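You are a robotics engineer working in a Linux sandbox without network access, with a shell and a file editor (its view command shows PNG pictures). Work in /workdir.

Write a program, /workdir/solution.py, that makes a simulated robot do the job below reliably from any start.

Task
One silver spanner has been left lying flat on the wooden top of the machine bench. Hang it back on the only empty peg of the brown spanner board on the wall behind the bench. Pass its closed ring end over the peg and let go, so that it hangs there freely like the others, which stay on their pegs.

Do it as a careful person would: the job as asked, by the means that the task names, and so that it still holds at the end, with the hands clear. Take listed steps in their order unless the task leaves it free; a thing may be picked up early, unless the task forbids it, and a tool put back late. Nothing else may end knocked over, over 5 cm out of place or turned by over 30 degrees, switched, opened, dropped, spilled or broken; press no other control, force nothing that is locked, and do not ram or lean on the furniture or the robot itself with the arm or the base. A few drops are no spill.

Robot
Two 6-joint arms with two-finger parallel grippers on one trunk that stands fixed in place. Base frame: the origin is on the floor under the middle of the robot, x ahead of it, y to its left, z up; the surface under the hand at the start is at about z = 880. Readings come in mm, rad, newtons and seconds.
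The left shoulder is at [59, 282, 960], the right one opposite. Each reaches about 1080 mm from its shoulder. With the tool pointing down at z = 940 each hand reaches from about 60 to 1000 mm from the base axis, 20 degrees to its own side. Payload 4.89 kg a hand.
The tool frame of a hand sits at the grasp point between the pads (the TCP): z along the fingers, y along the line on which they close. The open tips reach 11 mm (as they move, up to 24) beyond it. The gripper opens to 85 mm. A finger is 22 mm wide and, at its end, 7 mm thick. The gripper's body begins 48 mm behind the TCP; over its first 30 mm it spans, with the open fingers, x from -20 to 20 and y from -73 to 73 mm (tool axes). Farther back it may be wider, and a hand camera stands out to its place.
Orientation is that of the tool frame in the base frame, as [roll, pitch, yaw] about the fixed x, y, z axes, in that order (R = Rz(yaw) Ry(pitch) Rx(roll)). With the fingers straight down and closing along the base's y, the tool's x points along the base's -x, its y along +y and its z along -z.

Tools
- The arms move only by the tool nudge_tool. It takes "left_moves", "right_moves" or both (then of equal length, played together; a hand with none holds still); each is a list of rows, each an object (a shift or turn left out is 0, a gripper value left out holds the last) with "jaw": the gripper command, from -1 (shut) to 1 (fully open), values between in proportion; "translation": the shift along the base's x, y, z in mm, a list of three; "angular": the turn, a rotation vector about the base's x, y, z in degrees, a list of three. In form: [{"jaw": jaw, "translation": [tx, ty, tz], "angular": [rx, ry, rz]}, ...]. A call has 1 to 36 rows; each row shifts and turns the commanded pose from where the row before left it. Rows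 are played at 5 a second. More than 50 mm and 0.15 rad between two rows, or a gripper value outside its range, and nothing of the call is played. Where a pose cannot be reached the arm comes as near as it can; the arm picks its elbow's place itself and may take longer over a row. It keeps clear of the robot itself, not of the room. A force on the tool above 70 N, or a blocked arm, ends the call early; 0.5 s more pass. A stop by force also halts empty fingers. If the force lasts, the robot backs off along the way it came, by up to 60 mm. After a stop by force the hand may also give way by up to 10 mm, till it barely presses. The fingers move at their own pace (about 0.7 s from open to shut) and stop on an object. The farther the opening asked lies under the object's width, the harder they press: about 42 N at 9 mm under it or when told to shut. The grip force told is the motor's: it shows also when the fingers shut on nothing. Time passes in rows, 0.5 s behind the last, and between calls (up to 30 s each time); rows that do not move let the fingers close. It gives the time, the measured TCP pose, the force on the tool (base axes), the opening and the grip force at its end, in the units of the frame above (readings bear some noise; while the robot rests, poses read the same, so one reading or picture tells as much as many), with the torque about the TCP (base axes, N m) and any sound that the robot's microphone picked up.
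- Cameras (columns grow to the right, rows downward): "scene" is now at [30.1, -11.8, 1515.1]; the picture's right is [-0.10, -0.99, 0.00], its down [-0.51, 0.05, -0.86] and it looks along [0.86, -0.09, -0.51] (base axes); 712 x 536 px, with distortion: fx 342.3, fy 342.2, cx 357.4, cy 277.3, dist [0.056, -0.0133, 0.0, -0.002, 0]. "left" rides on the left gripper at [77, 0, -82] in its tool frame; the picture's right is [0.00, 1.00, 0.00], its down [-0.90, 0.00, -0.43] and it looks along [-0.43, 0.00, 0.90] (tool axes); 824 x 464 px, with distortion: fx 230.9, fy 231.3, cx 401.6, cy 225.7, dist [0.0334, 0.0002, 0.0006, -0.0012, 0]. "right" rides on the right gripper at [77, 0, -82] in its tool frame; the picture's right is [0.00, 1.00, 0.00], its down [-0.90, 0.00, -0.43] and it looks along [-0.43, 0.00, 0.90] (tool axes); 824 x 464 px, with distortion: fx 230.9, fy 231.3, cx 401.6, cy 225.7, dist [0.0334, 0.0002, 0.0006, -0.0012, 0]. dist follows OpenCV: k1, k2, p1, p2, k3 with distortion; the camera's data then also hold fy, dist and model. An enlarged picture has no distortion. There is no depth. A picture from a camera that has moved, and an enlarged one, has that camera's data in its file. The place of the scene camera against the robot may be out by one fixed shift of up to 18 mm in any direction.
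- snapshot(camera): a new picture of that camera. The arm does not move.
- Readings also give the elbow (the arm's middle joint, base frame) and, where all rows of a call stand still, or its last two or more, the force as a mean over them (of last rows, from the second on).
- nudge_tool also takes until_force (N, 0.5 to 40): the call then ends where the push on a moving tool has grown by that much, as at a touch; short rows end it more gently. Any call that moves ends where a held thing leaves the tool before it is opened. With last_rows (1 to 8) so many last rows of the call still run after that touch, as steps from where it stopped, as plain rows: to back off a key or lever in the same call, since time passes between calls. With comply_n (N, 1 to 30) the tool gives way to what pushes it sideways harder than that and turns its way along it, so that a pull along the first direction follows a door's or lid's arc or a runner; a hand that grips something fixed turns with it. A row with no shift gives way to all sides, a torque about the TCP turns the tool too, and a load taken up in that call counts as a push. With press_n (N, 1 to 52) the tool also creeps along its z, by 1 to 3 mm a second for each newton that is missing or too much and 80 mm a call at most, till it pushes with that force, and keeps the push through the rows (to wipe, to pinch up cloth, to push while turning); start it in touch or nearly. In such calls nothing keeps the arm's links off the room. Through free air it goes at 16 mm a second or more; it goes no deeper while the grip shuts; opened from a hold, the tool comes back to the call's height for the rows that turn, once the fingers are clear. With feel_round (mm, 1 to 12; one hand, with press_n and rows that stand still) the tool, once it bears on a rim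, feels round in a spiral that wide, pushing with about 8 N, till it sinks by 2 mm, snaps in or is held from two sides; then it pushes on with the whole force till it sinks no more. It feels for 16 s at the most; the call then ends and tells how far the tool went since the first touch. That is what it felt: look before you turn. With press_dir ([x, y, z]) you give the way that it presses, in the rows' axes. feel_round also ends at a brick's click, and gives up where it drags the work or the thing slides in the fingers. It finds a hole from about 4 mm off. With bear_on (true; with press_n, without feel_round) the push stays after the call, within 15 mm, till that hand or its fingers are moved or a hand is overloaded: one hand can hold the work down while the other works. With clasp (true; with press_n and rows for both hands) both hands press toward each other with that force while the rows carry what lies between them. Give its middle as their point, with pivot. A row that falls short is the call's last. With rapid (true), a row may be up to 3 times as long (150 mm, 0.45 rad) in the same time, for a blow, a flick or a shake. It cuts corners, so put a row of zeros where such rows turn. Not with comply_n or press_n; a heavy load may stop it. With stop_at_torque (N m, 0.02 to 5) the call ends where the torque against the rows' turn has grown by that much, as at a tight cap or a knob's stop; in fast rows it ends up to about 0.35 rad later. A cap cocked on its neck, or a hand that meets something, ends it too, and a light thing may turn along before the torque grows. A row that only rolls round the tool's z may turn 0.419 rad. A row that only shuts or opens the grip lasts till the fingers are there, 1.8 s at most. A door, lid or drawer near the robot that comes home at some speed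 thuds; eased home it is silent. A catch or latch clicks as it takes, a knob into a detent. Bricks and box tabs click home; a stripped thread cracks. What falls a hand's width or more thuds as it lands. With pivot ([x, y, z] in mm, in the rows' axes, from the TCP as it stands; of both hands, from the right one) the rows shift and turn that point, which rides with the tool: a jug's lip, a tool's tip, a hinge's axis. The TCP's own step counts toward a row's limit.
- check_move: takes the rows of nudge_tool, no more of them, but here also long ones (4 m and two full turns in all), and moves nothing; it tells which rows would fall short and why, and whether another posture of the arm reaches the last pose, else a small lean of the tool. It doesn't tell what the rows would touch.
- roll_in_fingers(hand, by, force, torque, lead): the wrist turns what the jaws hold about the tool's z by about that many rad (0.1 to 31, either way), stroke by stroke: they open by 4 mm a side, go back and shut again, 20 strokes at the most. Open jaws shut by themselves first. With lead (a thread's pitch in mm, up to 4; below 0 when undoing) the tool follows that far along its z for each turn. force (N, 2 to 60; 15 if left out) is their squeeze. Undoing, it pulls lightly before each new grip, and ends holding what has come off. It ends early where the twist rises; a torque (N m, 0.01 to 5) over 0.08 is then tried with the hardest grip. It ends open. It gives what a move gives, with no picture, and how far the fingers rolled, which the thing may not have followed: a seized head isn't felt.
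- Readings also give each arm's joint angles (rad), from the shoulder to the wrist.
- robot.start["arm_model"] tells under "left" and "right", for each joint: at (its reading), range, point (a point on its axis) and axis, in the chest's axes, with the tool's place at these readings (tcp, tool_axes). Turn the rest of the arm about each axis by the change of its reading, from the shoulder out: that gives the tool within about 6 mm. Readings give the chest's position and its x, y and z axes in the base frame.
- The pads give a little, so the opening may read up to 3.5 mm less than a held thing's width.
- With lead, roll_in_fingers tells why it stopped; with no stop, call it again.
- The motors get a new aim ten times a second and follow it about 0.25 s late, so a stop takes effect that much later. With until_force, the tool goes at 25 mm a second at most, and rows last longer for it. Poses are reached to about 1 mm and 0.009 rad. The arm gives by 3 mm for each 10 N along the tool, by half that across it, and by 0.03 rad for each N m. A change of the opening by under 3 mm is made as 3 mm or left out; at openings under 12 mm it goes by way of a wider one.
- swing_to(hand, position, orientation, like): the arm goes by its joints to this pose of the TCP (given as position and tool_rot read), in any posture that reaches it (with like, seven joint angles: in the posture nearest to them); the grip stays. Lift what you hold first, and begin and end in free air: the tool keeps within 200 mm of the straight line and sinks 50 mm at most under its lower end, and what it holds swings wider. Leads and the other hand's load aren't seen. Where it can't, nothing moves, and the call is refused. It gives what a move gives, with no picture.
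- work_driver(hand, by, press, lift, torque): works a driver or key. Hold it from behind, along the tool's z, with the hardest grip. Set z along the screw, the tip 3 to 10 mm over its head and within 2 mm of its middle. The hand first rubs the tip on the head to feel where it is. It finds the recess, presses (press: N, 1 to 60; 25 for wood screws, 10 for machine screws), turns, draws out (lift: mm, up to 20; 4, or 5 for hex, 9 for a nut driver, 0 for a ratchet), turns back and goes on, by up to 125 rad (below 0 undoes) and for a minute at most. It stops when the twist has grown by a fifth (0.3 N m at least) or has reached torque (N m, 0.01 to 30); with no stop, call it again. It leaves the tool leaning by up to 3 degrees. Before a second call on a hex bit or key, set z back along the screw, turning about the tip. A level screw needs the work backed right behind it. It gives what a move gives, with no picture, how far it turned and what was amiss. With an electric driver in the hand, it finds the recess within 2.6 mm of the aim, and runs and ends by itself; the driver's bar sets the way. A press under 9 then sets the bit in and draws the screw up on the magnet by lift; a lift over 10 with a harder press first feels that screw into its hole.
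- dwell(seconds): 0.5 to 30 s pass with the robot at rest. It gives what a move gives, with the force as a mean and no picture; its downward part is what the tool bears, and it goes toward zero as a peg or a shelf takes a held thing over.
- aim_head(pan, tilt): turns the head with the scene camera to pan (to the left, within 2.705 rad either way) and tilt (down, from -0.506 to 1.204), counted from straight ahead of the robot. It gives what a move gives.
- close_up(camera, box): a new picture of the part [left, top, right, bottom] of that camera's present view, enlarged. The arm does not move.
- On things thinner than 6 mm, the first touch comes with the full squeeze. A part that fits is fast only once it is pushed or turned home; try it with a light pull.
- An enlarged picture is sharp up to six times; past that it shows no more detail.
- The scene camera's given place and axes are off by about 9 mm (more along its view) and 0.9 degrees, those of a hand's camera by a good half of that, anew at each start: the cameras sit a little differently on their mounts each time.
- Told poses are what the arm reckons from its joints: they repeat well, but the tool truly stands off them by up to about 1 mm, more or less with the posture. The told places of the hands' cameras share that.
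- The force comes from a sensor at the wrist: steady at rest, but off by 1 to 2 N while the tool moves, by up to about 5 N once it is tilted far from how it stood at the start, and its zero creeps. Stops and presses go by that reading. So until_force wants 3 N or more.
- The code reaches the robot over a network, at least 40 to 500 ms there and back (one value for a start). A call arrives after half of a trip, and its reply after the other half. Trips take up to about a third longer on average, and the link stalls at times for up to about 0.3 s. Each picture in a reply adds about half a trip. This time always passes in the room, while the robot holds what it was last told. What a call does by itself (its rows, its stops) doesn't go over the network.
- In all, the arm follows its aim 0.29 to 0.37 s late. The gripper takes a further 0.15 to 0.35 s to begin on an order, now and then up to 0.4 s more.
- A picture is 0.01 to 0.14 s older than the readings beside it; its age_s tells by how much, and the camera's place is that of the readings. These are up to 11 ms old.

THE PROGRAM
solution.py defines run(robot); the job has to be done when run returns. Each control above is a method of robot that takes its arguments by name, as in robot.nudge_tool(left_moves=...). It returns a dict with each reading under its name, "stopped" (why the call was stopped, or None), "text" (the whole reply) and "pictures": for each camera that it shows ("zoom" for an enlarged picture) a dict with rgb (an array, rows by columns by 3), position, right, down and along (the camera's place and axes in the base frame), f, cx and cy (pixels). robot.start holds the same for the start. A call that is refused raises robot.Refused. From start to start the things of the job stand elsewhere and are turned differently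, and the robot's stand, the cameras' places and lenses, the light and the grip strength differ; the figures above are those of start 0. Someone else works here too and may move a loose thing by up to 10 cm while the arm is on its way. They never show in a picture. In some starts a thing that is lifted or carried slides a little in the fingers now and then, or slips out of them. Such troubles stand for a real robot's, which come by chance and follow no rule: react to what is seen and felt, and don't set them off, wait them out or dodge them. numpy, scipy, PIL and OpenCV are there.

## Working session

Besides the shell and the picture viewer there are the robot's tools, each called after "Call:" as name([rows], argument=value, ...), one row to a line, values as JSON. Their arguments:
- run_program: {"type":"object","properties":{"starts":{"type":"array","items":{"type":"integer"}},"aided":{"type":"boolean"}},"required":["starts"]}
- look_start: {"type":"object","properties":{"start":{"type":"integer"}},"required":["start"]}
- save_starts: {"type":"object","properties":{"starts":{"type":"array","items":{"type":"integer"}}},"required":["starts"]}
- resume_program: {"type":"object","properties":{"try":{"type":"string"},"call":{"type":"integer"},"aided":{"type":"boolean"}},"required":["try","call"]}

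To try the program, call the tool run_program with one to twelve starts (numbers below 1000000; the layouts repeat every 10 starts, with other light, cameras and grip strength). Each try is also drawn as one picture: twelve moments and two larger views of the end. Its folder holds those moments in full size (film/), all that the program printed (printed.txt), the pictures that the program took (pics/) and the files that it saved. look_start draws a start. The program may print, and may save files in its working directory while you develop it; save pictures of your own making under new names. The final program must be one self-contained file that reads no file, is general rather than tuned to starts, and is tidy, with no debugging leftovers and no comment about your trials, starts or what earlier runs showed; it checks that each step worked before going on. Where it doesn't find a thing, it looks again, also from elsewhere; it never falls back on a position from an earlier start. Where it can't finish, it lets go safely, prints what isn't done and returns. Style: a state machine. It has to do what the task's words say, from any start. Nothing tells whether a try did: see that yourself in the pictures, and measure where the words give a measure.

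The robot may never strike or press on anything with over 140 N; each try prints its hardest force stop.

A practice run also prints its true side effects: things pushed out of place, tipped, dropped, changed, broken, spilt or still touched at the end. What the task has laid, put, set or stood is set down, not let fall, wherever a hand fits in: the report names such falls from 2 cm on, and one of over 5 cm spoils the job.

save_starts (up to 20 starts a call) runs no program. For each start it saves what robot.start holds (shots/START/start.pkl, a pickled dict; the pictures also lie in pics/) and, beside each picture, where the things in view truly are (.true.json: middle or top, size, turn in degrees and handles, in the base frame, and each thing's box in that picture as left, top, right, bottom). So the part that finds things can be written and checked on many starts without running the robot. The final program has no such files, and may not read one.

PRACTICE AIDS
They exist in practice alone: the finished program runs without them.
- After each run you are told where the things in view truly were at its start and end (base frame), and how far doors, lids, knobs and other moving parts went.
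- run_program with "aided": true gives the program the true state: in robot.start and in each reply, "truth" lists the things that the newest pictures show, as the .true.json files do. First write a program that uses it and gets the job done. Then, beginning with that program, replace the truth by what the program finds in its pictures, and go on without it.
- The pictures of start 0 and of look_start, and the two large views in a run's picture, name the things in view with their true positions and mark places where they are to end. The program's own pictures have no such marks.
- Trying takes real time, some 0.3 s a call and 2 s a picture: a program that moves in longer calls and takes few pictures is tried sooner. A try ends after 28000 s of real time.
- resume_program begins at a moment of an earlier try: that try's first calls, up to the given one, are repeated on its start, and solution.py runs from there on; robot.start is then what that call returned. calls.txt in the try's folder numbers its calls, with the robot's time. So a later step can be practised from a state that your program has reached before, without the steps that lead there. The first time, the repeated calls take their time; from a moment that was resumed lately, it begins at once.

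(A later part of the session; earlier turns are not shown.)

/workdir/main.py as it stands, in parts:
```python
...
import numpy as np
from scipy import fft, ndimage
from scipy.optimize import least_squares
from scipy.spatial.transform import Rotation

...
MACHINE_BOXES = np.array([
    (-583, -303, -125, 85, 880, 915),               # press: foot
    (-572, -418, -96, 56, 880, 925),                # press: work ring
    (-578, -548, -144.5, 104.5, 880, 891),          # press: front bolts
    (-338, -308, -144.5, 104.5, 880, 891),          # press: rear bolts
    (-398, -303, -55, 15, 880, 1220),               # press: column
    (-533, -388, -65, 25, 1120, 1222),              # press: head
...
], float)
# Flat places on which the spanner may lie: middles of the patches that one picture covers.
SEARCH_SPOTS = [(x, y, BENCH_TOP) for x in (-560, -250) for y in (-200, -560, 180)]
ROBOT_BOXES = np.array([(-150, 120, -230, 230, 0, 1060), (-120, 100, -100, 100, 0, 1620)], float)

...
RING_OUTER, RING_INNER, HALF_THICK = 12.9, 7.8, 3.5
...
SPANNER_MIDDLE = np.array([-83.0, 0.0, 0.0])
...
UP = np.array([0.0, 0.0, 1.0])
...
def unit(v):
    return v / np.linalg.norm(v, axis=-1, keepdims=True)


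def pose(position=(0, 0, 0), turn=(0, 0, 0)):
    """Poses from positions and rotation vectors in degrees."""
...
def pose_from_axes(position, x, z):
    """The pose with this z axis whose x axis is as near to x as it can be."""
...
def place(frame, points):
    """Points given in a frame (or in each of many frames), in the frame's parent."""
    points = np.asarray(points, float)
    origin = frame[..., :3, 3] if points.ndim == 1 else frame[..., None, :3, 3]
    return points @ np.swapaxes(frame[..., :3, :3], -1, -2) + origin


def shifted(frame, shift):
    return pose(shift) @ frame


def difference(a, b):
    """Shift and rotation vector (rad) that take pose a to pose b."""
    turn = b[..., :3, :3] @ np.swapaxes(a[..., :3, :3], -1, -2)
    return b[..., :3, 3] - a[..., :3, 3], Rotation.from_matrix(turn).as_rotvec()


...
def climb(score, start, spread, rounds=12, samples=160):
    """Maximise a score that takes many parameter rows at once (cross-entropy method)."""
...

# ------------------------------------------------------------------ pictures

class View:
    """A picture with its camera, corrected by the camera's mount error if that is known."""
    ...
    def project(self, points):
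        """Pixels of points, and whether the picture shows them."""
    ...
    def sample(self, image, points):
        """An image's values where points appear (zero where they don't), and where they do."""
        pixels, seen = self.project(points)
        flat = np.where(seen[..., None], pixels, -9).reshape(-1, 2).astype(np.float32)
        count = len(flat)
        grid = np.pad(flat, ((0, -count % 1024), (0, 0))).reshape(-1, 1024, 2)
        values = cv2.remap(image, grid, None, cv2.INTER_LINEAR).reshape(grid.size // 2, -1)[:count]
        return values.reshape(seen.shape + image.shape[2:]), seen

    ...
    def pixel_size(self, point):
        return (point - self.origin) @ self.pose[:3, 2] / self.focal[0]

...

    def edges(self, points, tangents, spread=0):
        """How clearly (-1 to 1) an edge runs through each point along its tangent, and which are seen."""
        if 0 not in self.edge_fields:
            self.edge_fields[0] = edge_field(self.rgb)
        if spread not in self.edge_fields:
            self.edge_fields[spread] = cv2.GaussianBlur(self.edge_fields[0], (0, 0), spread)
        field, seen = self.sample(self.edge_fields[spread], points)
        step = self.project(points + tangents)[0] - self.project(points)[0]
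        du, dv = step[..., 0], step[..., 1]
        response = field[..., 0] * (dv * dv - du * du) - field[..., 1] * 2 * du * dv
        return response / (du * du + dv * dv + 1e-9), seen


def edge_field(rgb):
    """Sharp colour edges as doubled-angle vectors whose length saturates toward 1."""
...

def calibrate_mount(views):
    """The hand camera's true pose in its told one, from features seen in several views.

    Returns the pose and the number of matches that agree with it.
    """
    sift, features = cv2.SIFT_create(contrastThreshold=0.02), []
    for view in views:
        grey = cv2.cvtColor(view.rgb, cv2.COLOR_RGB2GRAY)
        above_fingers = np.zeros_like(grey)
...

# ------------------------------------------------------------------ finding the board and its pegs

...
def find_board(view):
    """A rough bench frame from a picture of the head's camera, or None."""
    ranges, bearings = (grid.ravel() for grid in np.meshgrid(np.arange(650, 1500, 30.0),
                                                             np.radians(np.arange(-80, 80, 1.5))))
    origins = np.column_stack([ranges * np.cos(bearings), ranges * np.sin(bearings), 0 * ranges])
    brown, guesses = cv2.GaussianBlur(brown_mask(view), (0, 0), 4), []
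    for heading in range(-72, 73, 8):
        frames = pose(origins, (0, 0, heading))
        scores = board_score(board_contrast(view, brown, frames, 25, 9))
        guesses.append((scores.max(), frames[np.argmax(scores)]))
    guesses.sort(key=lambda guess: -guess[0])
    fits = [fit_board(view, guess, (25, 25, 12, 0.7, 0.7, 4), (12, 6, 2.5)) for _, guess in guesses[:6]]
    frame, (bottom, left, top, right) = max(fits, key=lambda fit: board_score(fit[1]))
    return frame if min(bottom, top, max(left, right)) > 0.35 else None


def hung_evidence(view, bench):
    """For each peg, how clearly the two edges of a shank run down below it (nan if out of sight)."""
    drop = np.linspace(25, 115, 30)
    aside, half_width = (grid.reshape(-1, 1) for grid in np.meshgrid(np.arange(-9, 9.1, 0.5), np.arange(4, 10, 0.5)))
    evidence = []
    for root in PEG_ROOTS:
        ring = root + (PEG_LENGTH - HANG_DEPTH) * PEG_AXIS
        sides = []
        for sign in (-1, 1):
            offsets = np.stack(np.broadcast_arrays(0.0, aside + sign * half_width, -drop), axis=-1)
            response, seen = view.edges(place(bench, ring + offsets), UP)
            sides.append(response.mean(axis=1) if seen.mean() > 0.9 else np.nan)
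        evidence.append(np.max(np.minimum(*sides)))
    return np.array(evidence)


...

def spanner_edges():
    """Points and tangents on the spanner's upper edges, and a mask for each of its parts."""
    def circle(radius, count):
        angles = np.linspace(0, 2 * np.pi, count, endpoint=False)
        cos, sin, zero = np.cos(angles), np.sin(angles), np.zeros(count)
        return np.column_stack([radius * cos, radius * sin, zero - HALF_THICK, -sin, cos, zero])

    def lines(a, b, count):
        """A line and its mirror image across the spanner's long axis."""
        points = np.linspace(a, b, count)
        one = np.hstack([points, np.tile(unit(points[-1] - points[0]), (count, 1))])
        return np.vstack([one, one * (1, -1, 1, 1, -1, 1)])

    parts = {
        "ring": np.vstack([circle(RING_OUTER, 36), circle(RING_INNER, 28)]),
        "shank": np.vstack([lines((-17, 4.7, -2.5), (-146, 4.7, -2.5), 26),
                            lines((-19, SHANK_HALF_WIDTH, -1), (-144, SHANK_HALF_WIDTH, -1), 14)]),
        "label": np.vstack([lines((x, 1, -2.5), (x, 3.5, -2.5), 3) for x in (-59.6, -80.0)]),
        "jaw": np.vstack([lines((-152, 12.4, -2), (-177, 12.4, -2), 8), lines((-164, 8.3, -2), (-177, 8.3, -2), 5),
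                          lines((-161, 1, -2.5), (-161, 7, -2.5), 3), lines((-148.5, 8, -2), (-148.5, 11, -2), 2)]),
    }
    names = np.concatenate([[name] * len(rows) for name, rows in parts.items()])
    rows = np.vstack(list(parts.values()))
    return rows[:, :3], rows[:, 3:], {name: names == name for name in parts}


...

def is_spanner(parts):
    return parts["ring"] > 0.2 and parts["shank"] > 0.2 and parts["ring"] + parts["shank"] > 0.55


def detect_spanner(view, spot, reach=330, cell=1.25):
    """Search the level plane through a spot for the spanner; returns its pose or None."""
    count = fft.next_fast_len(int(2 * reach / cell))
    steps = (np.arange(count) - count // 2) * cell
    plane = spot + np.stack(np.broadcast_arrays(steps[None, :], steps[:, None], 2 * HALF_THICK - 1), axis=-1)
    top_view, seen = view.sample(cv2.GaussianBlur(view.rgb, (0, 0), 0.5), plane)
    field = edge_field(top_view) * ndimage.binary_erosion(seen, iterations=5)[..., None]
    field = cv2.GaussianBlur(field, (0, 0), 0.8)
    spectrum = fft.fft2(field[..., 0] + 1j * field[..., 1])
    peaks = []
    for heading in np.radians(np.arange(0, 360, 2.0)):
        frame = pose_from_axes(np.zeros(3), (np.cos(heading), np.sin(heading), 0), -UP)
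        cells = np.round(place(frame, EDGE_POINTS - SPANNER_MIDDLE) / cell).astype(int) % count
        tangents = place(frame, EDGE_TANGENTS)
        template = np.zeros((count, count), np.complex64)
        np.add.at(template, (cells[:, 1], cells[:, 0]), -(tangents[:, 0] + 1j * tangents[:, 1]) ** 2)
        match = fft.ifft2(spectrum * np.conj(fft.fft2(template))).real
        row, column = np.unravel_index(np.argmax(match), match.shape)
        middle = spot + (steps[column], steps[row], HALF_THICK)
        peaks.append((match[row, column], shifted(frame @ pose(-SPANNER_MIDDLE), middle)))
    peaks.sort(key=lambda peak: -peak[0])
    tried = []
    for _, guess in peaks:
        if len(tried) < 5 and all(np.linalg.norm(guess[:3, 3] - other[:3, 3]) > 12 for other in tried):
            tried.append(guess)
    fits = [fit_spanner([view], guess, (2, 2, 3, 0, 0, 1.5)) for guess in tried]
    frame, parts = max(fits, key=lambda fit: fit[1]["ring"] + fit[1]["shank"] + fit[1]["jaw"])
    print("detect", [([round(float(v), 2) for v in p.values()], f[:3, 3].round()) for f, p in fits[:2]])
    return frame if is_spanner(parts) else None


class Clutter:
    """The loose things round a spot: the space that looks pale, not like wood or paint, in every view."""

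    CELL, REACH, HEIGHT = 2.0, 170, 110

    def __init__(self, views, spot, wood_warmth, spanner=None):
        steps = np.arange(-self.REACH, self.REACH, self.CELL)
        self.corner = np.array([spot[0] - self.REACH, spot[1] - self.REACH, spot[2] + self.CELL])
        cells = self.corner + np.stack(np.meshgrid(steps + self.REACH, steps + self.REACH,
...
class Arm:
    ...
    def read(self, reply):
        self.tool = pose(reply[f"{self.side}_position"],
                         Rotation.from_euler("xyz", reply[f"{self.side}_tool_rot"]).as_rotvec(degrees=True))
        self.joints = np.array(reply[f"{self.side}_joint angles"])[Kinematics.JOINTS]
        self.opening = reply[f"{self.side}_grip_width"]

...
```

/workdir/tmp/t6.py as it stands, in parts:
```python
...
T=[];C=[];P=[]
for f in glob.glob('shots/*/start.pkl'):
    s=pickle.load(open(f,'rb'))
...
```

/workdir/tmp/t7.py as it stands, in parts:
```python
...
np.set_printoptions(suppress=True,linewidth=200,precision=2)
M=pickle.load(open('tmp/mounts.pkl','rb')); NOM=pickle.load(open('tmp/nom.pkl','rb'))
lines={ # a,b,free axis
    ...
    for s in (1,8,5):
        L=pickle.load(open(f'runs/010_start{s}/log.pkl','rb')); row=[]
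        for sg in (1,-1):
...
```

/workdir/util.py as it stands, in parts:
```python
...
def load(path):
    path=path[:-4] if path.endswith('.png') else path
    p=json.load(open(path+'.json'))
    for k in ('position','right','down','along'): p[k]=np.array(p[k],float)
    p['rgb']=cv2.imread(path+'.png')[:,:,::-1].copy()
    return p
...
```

```bash
cd /workdir && cat > tmp/t8.py <<'E'
import sys,pickle,glob,time; sys.path.insert(0,'.')
from main import *
np.set_printoptions(suppress=True,linewidth=200,precision=2)
M=pickle.load(open('tmp/mounts.pkl','rb')); NOM=pickle.load(open('tmp/nom.pkl','rb'))
def lines(a, b, count):
    points = np.linspace(a, b, count)
    one = np.hstack([points, np.tile(unit(points[-1] - points[0]), (count, 1))])
    return np.vstack([one, one * (1, -1, 1, 1, -1, 1)])
R=np.vstack([lines((11, 49.25, -24), (11, 49.25, 5), 24), lines((11, 44.1, -24), (11, 44.1, 5), 24), lines((-10.75, 42.6, -24), (-10.75, 42.6, 5), 24),
  lines((-5, 42.6, 11.15), (5, 42.6, 11.15), 8), lines((11, 45, 8.05), (11, 48.5, 8.05), 6), lines((11, 44.7, -26), (11, 48.2, -26), 6), lines((6.95, 44.7, -26), (6.95, 48.2, -26), 6)])
def resp(v,frames,blur):
    p=place(frames,R[:,:3]); t=place(frames,R[:,:3]+R[:,3:])-p
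    return v.edges(p,t,blur)[0].mean(-1)
def calib(p,prior=0.002):
    v=View(p); v.pose=NOM.copy(); v.origin=NOM[:3,3]
    px=1/v.pixel_size(np.zeros(3))
    g=np.arange(-18,18.1,1.5); grid=np.array(list(itertools.product(g,g,g)))
    best=np.r_[grid[np.argmax(resp(v,pose(grid),round(0.7*px,1)))],0,0,0]
    sp=np.array([1,1,1,.4,.4,.4]); piv=np.array([5,0,-8.])
    fr=lambda r: pose(piv)@pose(r[...,:3],r[...,3:])@pose(-piv)
    for share,blur in ((1,0.4*px),(0.5,0.2*px),(0.3,0.7)):
        best=climb(lambda r:resp(v,fr(r),round(blur,1))-prior*((r[:,3:]/0.4)**2).sum(1),best,sp*(share,share,share,1,1,1),rounds=14)
    m=np.linalg.inv(NOM)@np.linalg.inv(fr(best))@NOM
    return np.r_[m[:3,3],np.degrees(difference(np.eye(4),m)[1])],resp(v,fr(best),0)
for s in (1,8,5):
    L=pickle.load(open(f'runs/010_start{s}/log.pkl','rb')); print(s,'BA',M[s])
    for p,tool,w in L['fingers'][:4]:
        t=time.time(); e,r=calib(p,0.0005); print('    ',e,round(float(r),2),round(time.time()-t,1))
if len(sys.argv)>1:
  out=[]
  for f in sorted(glob.glob('shots/*/start.pkl')):
    s=pickle.load(open(f,'rb'))
    for side in ('right','left'):
        e,r=calib(s['pictures'][side]); out.append(np.r_[e,r])
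  out=np.array(out); print(out.mean(0),out.std(0),abs(out).max(0),np.sort(out[:,-1])[:8])
E
python3 tmp/t8.py 1
```

```text
1 BA [ 4.81 -9.18  2.88 -0.25  0.57  0.31]
     [ 5.5  -9.65  2.67 -0.54  0.42  0.48] 0.78 0.9
     [ 5.05 -9.25  2.52 -0.24  0.56  0.34] 0.76 0.5
     [ 5.16 -9.64  2.64 -0.51  0.56  0.4 ] 0.75 0.5
     [ 4.9  -9.55  2.65 -0.44  0.61  0.28] 0.75 0.7
8 BA [-4.51 -2.41  7.72  0.08 -0.15  0.16]
     [-4.01 -2.71  8.12 -0.07 -0.16  0.17] 0.82 0.6
     [-4.26 -2.49  8.07  0.08 -0.06  0.1 ] 0.84 0.6
     [-4.15 -2.9   8.16 -0.2  -0.09  0.13] 0.79 0.6
     [-4.36 -2.58  8.15  0.03 -0.04  0.03] 0.8 0.8
5 BA [ 1.14 -0.04  1.45  0.46  0.13 -0.16]
     [ 1.05  0.19  1.56  0.53  0.18 -0.24] 0.79 0.5
     [ 1.33 -0.21  1.6   0.26  0.1  -0.15] 0.79 0.5
     [ 1.07 -0.35  1.58  0.16  0.16 -0.24] 0.78 0.6
     [ 1.3  -0.25  1.58  0.24  0.1  -0.15] 0.8 0.6
[-0.11  0.29  1.22  0.05  0.04  0.01  0.79] [3.15 2.94 6.23 0.2  0.19 0.31 0.03] [ 7.25  8.81 12.09  0.53  0.42  0.91  0.84] [0.72 0.73 0.74 0.75 0.75 0.75 0.76 0.76]
```

```bash
cd /workdir && tail -4 runs/009_start3/calls.txt; tail -4 runs/009_start4/calls.txt; ls runs/009_start4; python3 - <<'E'
import sys,pickle; sys.path.insert(0,'.')
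from main import *
np.set_printoptions(suppress=True,linewidth=200,precision=2)
sys.path.insert(0,'tmp')
M=pickle.load(open('tmp/mounts.pkl','rb'))
out=[]
for s,b in ((8,pose((988,100,0))),):
    L=pickle.load(open(f'runs/010_start{s}/log.pkl','rb'))
    vs=[View(p,pose(M[s][:3],M[s][3:])) for p in L['views']]
    xs=np.arange(-620,-270,0.4); ys=np.arange(-60,-200,-0.4)
    P=place(b,np.stack(np.broadcast_arrays(xs[None,:],ys[:,None],881.0),-1))
    o=sorted(vs,key=lambda v:np.linalg.norm(v.origin-place(b,(-480,-230,1050))))[:3]
    for v in o:
        print(place(np.linalg.inv(b),v.origin))
        im=v.sample(v.rgb,P)[0]; im=(255*(im/255.)**0.7).astype(np.uint8)
        for x in (-583,-578,-548,-338,-308,-303): im[::6,int((x+620)/0.4)]=(0,255,0)
        for y in (-125,-144.5): im[int((-60-y)/0.4),::6]=(0,255,0)
        out.append(im)
cv2.imwrite('tmp/a.png',np.vstack(out)[:,:,::-1])
E
```

```text
40 96.0 s nudge_tool
41 97.6 s nudge_tool
42 100.2 s nudge_tool
43 102.6 s nudge_tool
44 103.9 s nudge_tool
45 104.1 s close_up
46 109.0 s nudge_tool
47 111.8 s nudge_tool
calls.txt
film
film.png
pics
printed.txt
solution.py
[-538.61 -248.17 1143.2 ]
[-553.43 -212.79 1214.79]
[-590.73 -247.03 1202.48]
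```

View /workdir/tmp/a.png

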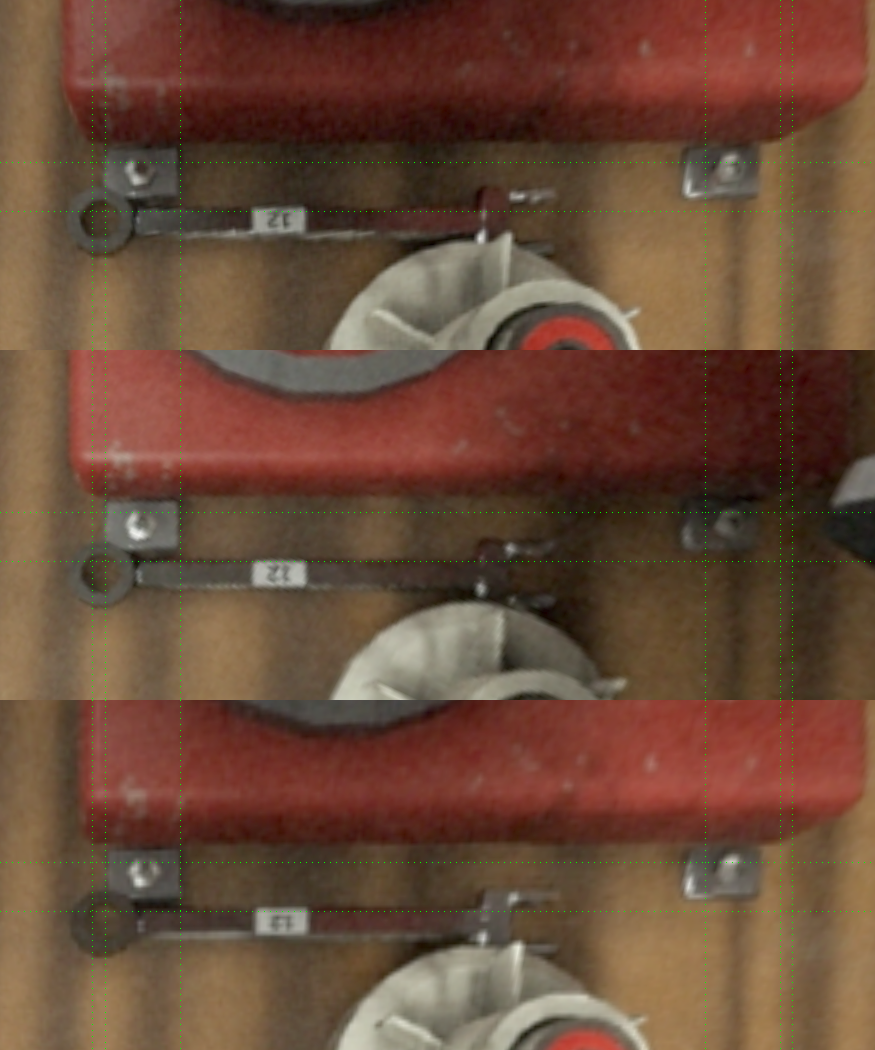

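```bash
cd /workdir && cp main.py tmp/main_v1.py && python3 - <<'E'
s=open('main.py').read()

# ---- map
s=s.replace('''    (-583, -303, -125, 85, 880, 915),               # press: foot
    (-572, -418, -96, 56, 880, 925),                # press: work ring
    (-578, -548, -144.5, 104.5, 880, 891),          # press: front bolts
    (-338, -308, -144.5, 104.5, 880, 891),          # press: rear bolts
''','''    (-588, -308, -120, 80, 880, 915),               # press: foot
    (-574, -420, -96, 56, 880, 925),                # press: work ring
    (-578, -548, -140, 100, 880, 891),              # press: front bolts
    (-348, -318, -140, 100, 880, 891),              # press: rear bolts
''')
a=s.index("# Flat places on which"); b=s.index("ROBOT_BOXES")
s=s[:a]+'''# Middles of the patches that are searched for the spanner, and open places to set it down on.
SEARCH_SPOTS = np.array([(-540, -210, 880), (-200, -220, 880), (-200, 120, 880), (-200, -520, 880),
                         (-640, -560, 880), (-560, 170, 880), (-450, -500, 1086)], float)
OPEN_SPOTS = np.array([(-200, -240, 880), (-650, -300, 880), (-200, -400, 880), (-650, -20, 880)], float)
'''+s[b:]

# ---- drop the feature matching, add edge models
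a=s.index("def calibrate_mount(views):"); b=s.index("# ------------------------------------------------------------------ finding the board")
s=s[:a]+'''class Outline:
    """The sharp edges of a thing, in named parts; each part has rows of a point and its tangent."""

    def __init__(self, two_faced=False, **parts):
        self.two_faced = two_faced                  # the edges are those of whichever face a camera sees
        self.points, self.tangents = np.hsplit(np.vstack(list(parts.values())), 2)
        names = np.repeat(list(parts), [len(rows) for rows in parts.values()])
        self.parts = {name: names == name for name in parts}

    def response(self, view, frames, blur):
        if self.two_faced:
            from_behind = ((view.origin - frames[..., :3, 3]) * frames[..., :3, 2]).sum(axis=-1) > 0
            frames = np.where(from_behind[..., None, None], frames @ HALF_ROLL, frames)
        return view.edges(place(frames, self.points), self.tangents @ np.swapaxes(frames[..., :3, :3], -1, -2), blur)

    def score(self, views, frames, slack=0.0):
        """The mean edge response for each frame, if edges may be off by about a slack."""
        middle = np.mean(np.reshape(frames[..., :3, 3], (-1, 3)), axis=0)
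        blurs = [round(2 * min(slack / abs(view.pixel_size(middle)), 20)) / 2 for view in views]
        return np.mean([self.response(view, frames, blur)[0].mean(axis=-1) for view, blur in zip(views, blurs)], axis=0)

    def best(self, views, frames, slack):
        return frames[np.argmax(self.score(views, frames, slack))]

    def fit(self, views, guess, spread, pivot):
        """Refine a pose by shifts (mm) and turns about the pivot (degrees) of about the given spread."""
        def frames(rows):
            return guess @ pose(pivot) @ pose(rows[..., :3], rows[..., 3:]) @ pose(-np.asarray(pivot))

        def score(rows):
            unlikely = ((rows / np.maximum(spread, 1e-9))[:, 3:] ** 2).sum(axis=1)
            return self.score(views, frames(rows), 0.45 * share * max(spread[:2])) - 0.0005 * unlikely

        best, spread = np.zeros(6), np.array(spread, float)
        for share in (1, 0.45, 0.2):
            best = climb(score, best, spread * np.repeat([share, share ** 0.5], 3), rounds=10)
        return frames(best)

    def clarity(self, views, frame):
        """The mean edge response of each part, as far as it is in the pictures."""
        response, seen = np.sum([self.response(view, frame, 0) for view in views], axis=0)
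        return {name: response[part].sum() / max(seen[part].sum(), 1) for name, part in self.parts.items()}


def line(a, b, count):
    points = np.linspace(a, b, count)
    return np.hstack([points, np.tile(unit(points[-1] - points[0]), (count, 1))])


def twin_lines(*lines):
    """Lines and their mirror images across the plane y = 0."""
    rows = np.vstack([line(*one) for one in lines])
    return np.vstack([rows, rows * (1, -1, 1, 1, -1, 1)])


def circle(radius, z, count):
    angles = np.linspace(0, 2 * np.pi, count, endpoint=False)
    cos, sin, zero = np.cos(angles), np.sin(angles), np.zeros(count)
    return np.column_stack([radius * cos, radius * sin, zero + z, -sin, cos, zero])


def grid(*axes):
    """All combinations of the values, one to a row."""
    return np.array(list(itertools.product(*axes)), float)


HALF_ROLL = pose(turn=(180, 0, 0))
OPEN_PADS = Outline(                                # in the tool frame
    sides=twin_lines(((11, 49.25, -24), (11, 49.25, 5), 24), ((11, 44.1, -24), (11, 44.1, 5), 24),
                     ((-10.75, 42.6, -24), (-10.75, 42.6, 5), 24)),
    ends=twin_lines(((-5, 42.6, 11.15), (5, 42.6, 11.15), 8), ((11, 45, 8.05), (11, 48.5, 8.05), 6),
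                    ((11, 44.7, -26), (11, 48.2, -26), 6), ((6.95, 44.7, -26), (6.95, 48.2, -26), 6)))
SPANNER = Outline(
    two_faced=True,
    ring=np.vstack([circle(RING_OUTER, -HALF_THICK, 36), circle(RING_INNER, -HALF_THICK, 28)]),
    shank=twin_lines(((-17, 4.7, -2.5), (-146, 4.7, -2.5), 26), ((-19, 6.2, -1), (-144, 6.2, -1), 14)),
    label=twin_lines(((-59.6, 1, -2.5), (-59.6, 3.5, -2.5), 3), ((-80, 1, -2.5), (-80, 3.5, -2.5), 3)),
    jaw=twin_lines(((-152, 12.4, -2), (-177, 12.4, -2), 8), ((-164, 8.3, -2), (-177, 8.3, -2), 5),
                   ((-161, 1, -2.5), (-161, 7, -2.5), 3), ((-148.5, 8, -2), (-148.5, 11, -2), 2)))


'''+s[b:]
s=s.replace('''    aside, half_width = (grid.reshape(-1, 1) for grid in np.meshgrid(np.arange(-9, 9.1, 0.5), np.arange(4, 10, 0.5)))''',
'''    aside, half_width = np.hsplit(grid(np.arange(-9, 9.1, 0.5), np.arange(4, 10, 0.5)), 2)''')
s=s.replace('''    ranges, bearings = (grid.ravel() for grid in np.meshgrid(np.arange(650, 1500, 30.0),
                                                             np.radians(np.arange(-80, 80, 1.5))))''',
'''    ranges, bearings = grid(np.arange(650, 1500, 30), np.radians(np.arange(-80, 80, 1.5))).T''')
s=s.replace('''        grid = np.pad(flat, ((0, -count % 1024), (0, 0))).reshape(-1, 1024, 2)
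        values = cv2.remap(image, grid, None, cv2.INTER_LINEAR).reshape(grid.size // 2, -1)[:count]''',
'''        sheet = np.pad(flat, ((0, -count % 1024), (0, 0))).reshape(-1, 1024, 2)
        values = cv2.remap(image, sheet, None, cv2.INTER_LINEAR).reshape(sheet.size // 2, -1)[:count]''')
a=s.index("    def edges(self, points, tangents, spread=0):"); b=s.index("        step = self.project(points + tangents)")
s=s[:a]+'''    def edges(self, points, tangents, blur=0):
        """How clearly (-1 to 1) an edge runs through each point along its tangent, and which are seen."""
        if 0 not in self.edge_fields:
            self.edge_fields[0] = edge_field(self.rgb)
        if blur not in self.edge_fields:
            self.edge_fields[blur] = cv2.GaussianBlur(self.edge_fields[0], (0, 0), blur)
        field, seen = self.sample(self.edge_fields[blur], points)
'''+s[b:]

a=s.index("def spanner_edges():"); b=s.index("class Clutter:")
s=s[:a]+'''def is_spanner(parts):
    return parts["ring"] > 0.2 and parts["shank"] > 0.2 and parts["ring"] + parts["shank"] > 0.55


def find_bars(view, spot, count=7):
    """The ends of the clearest straight edges of about a shank's length, as seen on the spot's level."""
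    along, aside = np.arange(-330, 330, 5), np.arange(-330, 330)
    plane = grid(along, aside, [HALF_THICK]).reshape(len(along), len(aside), 3)
    peaks = []
    for frame in pose(spot, np.outer(np.arange(0, 180, 2), UP)):
        points = place(frame, plane)
        response = ndimage.uniform_filter1d(view.edges(points, frame[:3, 0], 0.5)[0], 22, axis=0, mode="constant")
        score = response - np.maximum(np.roll(response, 29, axis=0), np.roll(response, -29, axis=0)).clip(0)
        found = (score > 0.25) & (score == ndimage.maximum_filter(score, 25))
        peaks += [(value, point, frame[:3, 0]) for value, point in zip(score[found], points[found])]
    bars = []
    for _, middle, direction in sorted(peaks, key=lambda peak: -peak[0]):
        if len(bars) < count and all(np.linalg.norm(middle - ends.mean(axis=0)) > 35 for ends in bars):
            bars.append(middle + np.outer((-55, 55), direction))
    return bars


def lift_bar(ends, view, others):
    """Where along its lines of sight a bar may be: on the level, or where the other views have an edge too."""
    heights = grid(*[np.arange(-2.5, 170, 2.5)] * 2)
    rays = view.origin - ends
    bars = ends + heights[..., None] * rays / rays[:, 2:]
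    points = np.linspace(bars[:, 0], bars[:, 1], 16, axis=1)
    tangents = unit(bars[:, 1:] - bars[:, :1])
    score = np.mean([other.edges(points, tangents, 1)[0].mean(axis=1) for other in others], axis=0)
    score -= 0.0003 * heights.min(axis=1)
    lifted = [ends]
    while len(lifted) < 4 and score.max() > 0.2:
        lifted.append(bars[np.argmax(score)])
        score[abs(heights - heights[np.argmax(score)]).max(axis=1) < 10] = 0
    return lifted


def detect_spanner(views, spot):
    """Search views of a spot for the spanner, however it lies; returns its pose or None."""
    slide, turn, roll = grid(np.arange(-39, 40, 3), (0, 180), np.arange(0, 180, 30)).T
    about_bar = pose(np.outer(slide, (1, 0, 0)), np.outer(turn, UP)) @ pose(turn=np.outer(roll, (1, 0, 0)))
    about_bar = np.concatenate([shifted(about_bar, (0, aside, 0)) for aside in (-5, 0, 5)]) @ pose(-SPANNER_MIDDLE)
    guesses = []
    for view in views:
        for ends in find_bars(view, spot):
            for a, b in lift_bar(ends, view, [other for other in views if other is not view]):
                bar = pose_from_axes((a + b) / 2, b - a, np.cross(b - a, np.cross(b - a, UP)))
                guesses.append(SPANNER.best(views, bar @ about_bar, 1.5))
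    guesses.sort(key=lambda guess: -SPANNER.score(views, guess, 1.5))
    fits = [SPANNER.fit(views, guess, (3, 3, 3, 12, 2.5, 1.5), SPANNER_MIDDLE) for guess in guesses[:6]]
    for spanner in sorted(fits, key=lambda fit: -SPANNER.score(views, fit))[:1]:
        if is_spanner(SPANNER.clarity(views, spanner)):
            return spanner
    return None


'''+s[b:]
s=s.replace("from scipy import fft, ndimage\nfrom scipy.optimize import least_squares\n","from scipy import ndimage\n")
open('main.py','w').write(s)
E
cat > tmp/t9.py <<'E'
import sys,pickle,glob,time; sys.path.insert(0,'.')
from main import *
import main, util
np.set_printoptions(suppress=True,linewidth=200,precision=2)
M=pickle.load(open('tmp/mounts.pkl','rb'))
for s,b in ((1,pose((988,100,0))),(8,pose((988,100,0))),(5,pose((953,-692,0),(0,0,-45))@pose((25,215,0)))):
    L=pickle.load(open(f'runs/010_start{s}/log.pkl','rb'))
    vs=[View(p,pose(M[s][:3],M[s][3:]),0.2) for p in L['views']]
    for k in range(2):
        views=[vs[i] for i in (k*3,k*3+7,k*3+14)]
        t=time.time(); f=detect_spanner(views,place(b,SEARCH_SPOTS[0]))
        print(s,[int(v.origin[2]-880) for v in views],None if f is None else (place(f,SPANNER_MIDDLE),f[:3,0],f[:3,2],np.array(list(SPANNER.clarity(views,f).values()))),round(time.time()-t,1))
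E
python3 tmp/t9.py
```

```text
1 [412, 385, 351] (array([241.54,  53.92, 927.03]), array([-0.05,  1.  , -0.08]), array([-0.92, -0.01,  0.38]), array([0.63, 0.55, 0.53, 0.52])) 7.6
1 [384, 255, 262] (array([390.24, -49.98, 881.64]), array([-1.  ,  0.  ,  0.01]), array([-0.01,  0.13, -0.99]), array([0.65, 0.5 , 0.58, 0.24])) 7.5
8 [409, 387, 349] (array([491.6 , -50.42, 883.53]), array([-1.  , -0.01,  0.02]), array([0.01, 0.11, 0.99]), array([0.47, 0.56, 0.65, 0.3 ])) 6.6
8 [381, 255, 263] (array([491.26, -50.24, 883.59]), array([-1.  , -0.01,  0.01]), array([0.01, 0.1 , 0.99]), array([0.55, 0.56, 0.62, 0.28])) 7.0
5 [356, 389, 471] (array([ 555.47, -547.95,  967.26]), array([ 0.35, -0.71, -0.61]), array([ 0.64,  0.66, -0.4 ]), array([0.55, 0.55, 0.55, 0.57])) 6.8
5 [326, 339, 262] (array([ 731.79, -379.33,  880.32]), array([-0.71,  0.71,  0.01]), array([-0.03, -0.02, -1.  ]), array([0.53, 0.68, 0.46, 0.34])) 7.0
```

```bash
cd /workdir && python3 - <<'E'
s=open('main.py').read()
a=s.index("    def response(self, view, frames, blur):"); b=s.index("    def score(self, views, frames, slack=0.0):")
s=s[:a]+'''    def response(self, view, frames, blur):
        """The edge response at each point for each frame, and how far the view counts there (0 to 1)."""
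        weight = 1.0
        if self.two_faced:
            facing = (unit(frames[..., :3, 3] - view.origin) * frames[..., :3, 2]).sum(axis=-1, keepdims=True)
            frames = np.where(facing[..., None] < 0, frames @ HALF_ROLL, frames)
            weight = np.clip(5 * abs(facing) - 0.5, 0, 1)       # seen edge-on, any line would fit
        tangents = self.tangents @ np.swapaxes(frames[..., :3, :3], -1, -2)
        response, seen = view.edges(place(frames, self.points), tangents, blur)
        return response * weight, seen * weight

'''+s[b:]
s=s.replace("max(seen[part].sum(), 1) for name","max(seen[part].sum(), part.sum() / 2) for name")
open('main.py','w').write(s)
E
python3 tmp/t9.py
```

```text
1 [412, 385, 351] (array([192.42, 128.78, 803.09]), array([ 0.02, -1.  ,  0.05]), array([ 1.  ,  0.02, -0.03]), array([0.28, 0.78, 0.07, 0.63])) 7.6
1 [384, 255, 262] (array([390.24, -49.98, 881.64]), array([-1.  ,  0.  ,  0.01]), array([-0.01,  0.13, -0.99]), array([0.65, 0.5 , 0.58, 0.24])) 7.9
8 [409, 387, 349] (array([491.49, -50.52, 883.81]), array([-1.  , -0.01,  0.02]), array([-0.02, -0.12, -0.99]), array([0.46, 0.56, 0.65, 0.3 ])) 6.2
8 [381, 255, 263] (array([491.24, -50.3 , 883.78]), array([-1.  , -0.01,  0.01]), array([-0.01, -0.11, -0.99]), array([0.55, 0.56, 0.63, 0.28])) 6.5
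5 [356, 389, 471] (array([ 729.7 , -377.46,  882.46]), array([-0.72,  0.69,  0.03]), array([ 0.08,  0.13, -0.99]), array([ 0.55,  0.67, -0.07,  0.19])) 6.4
5 [326, 339, 262] (array([ 731.63, -379.29,  880.47]), array([-0.71,  0.71,  0.01]), array([-0.03, -0.01, -1.  ]), array([0.53, 0.68, 0.47, 0.33])) 6.5
```

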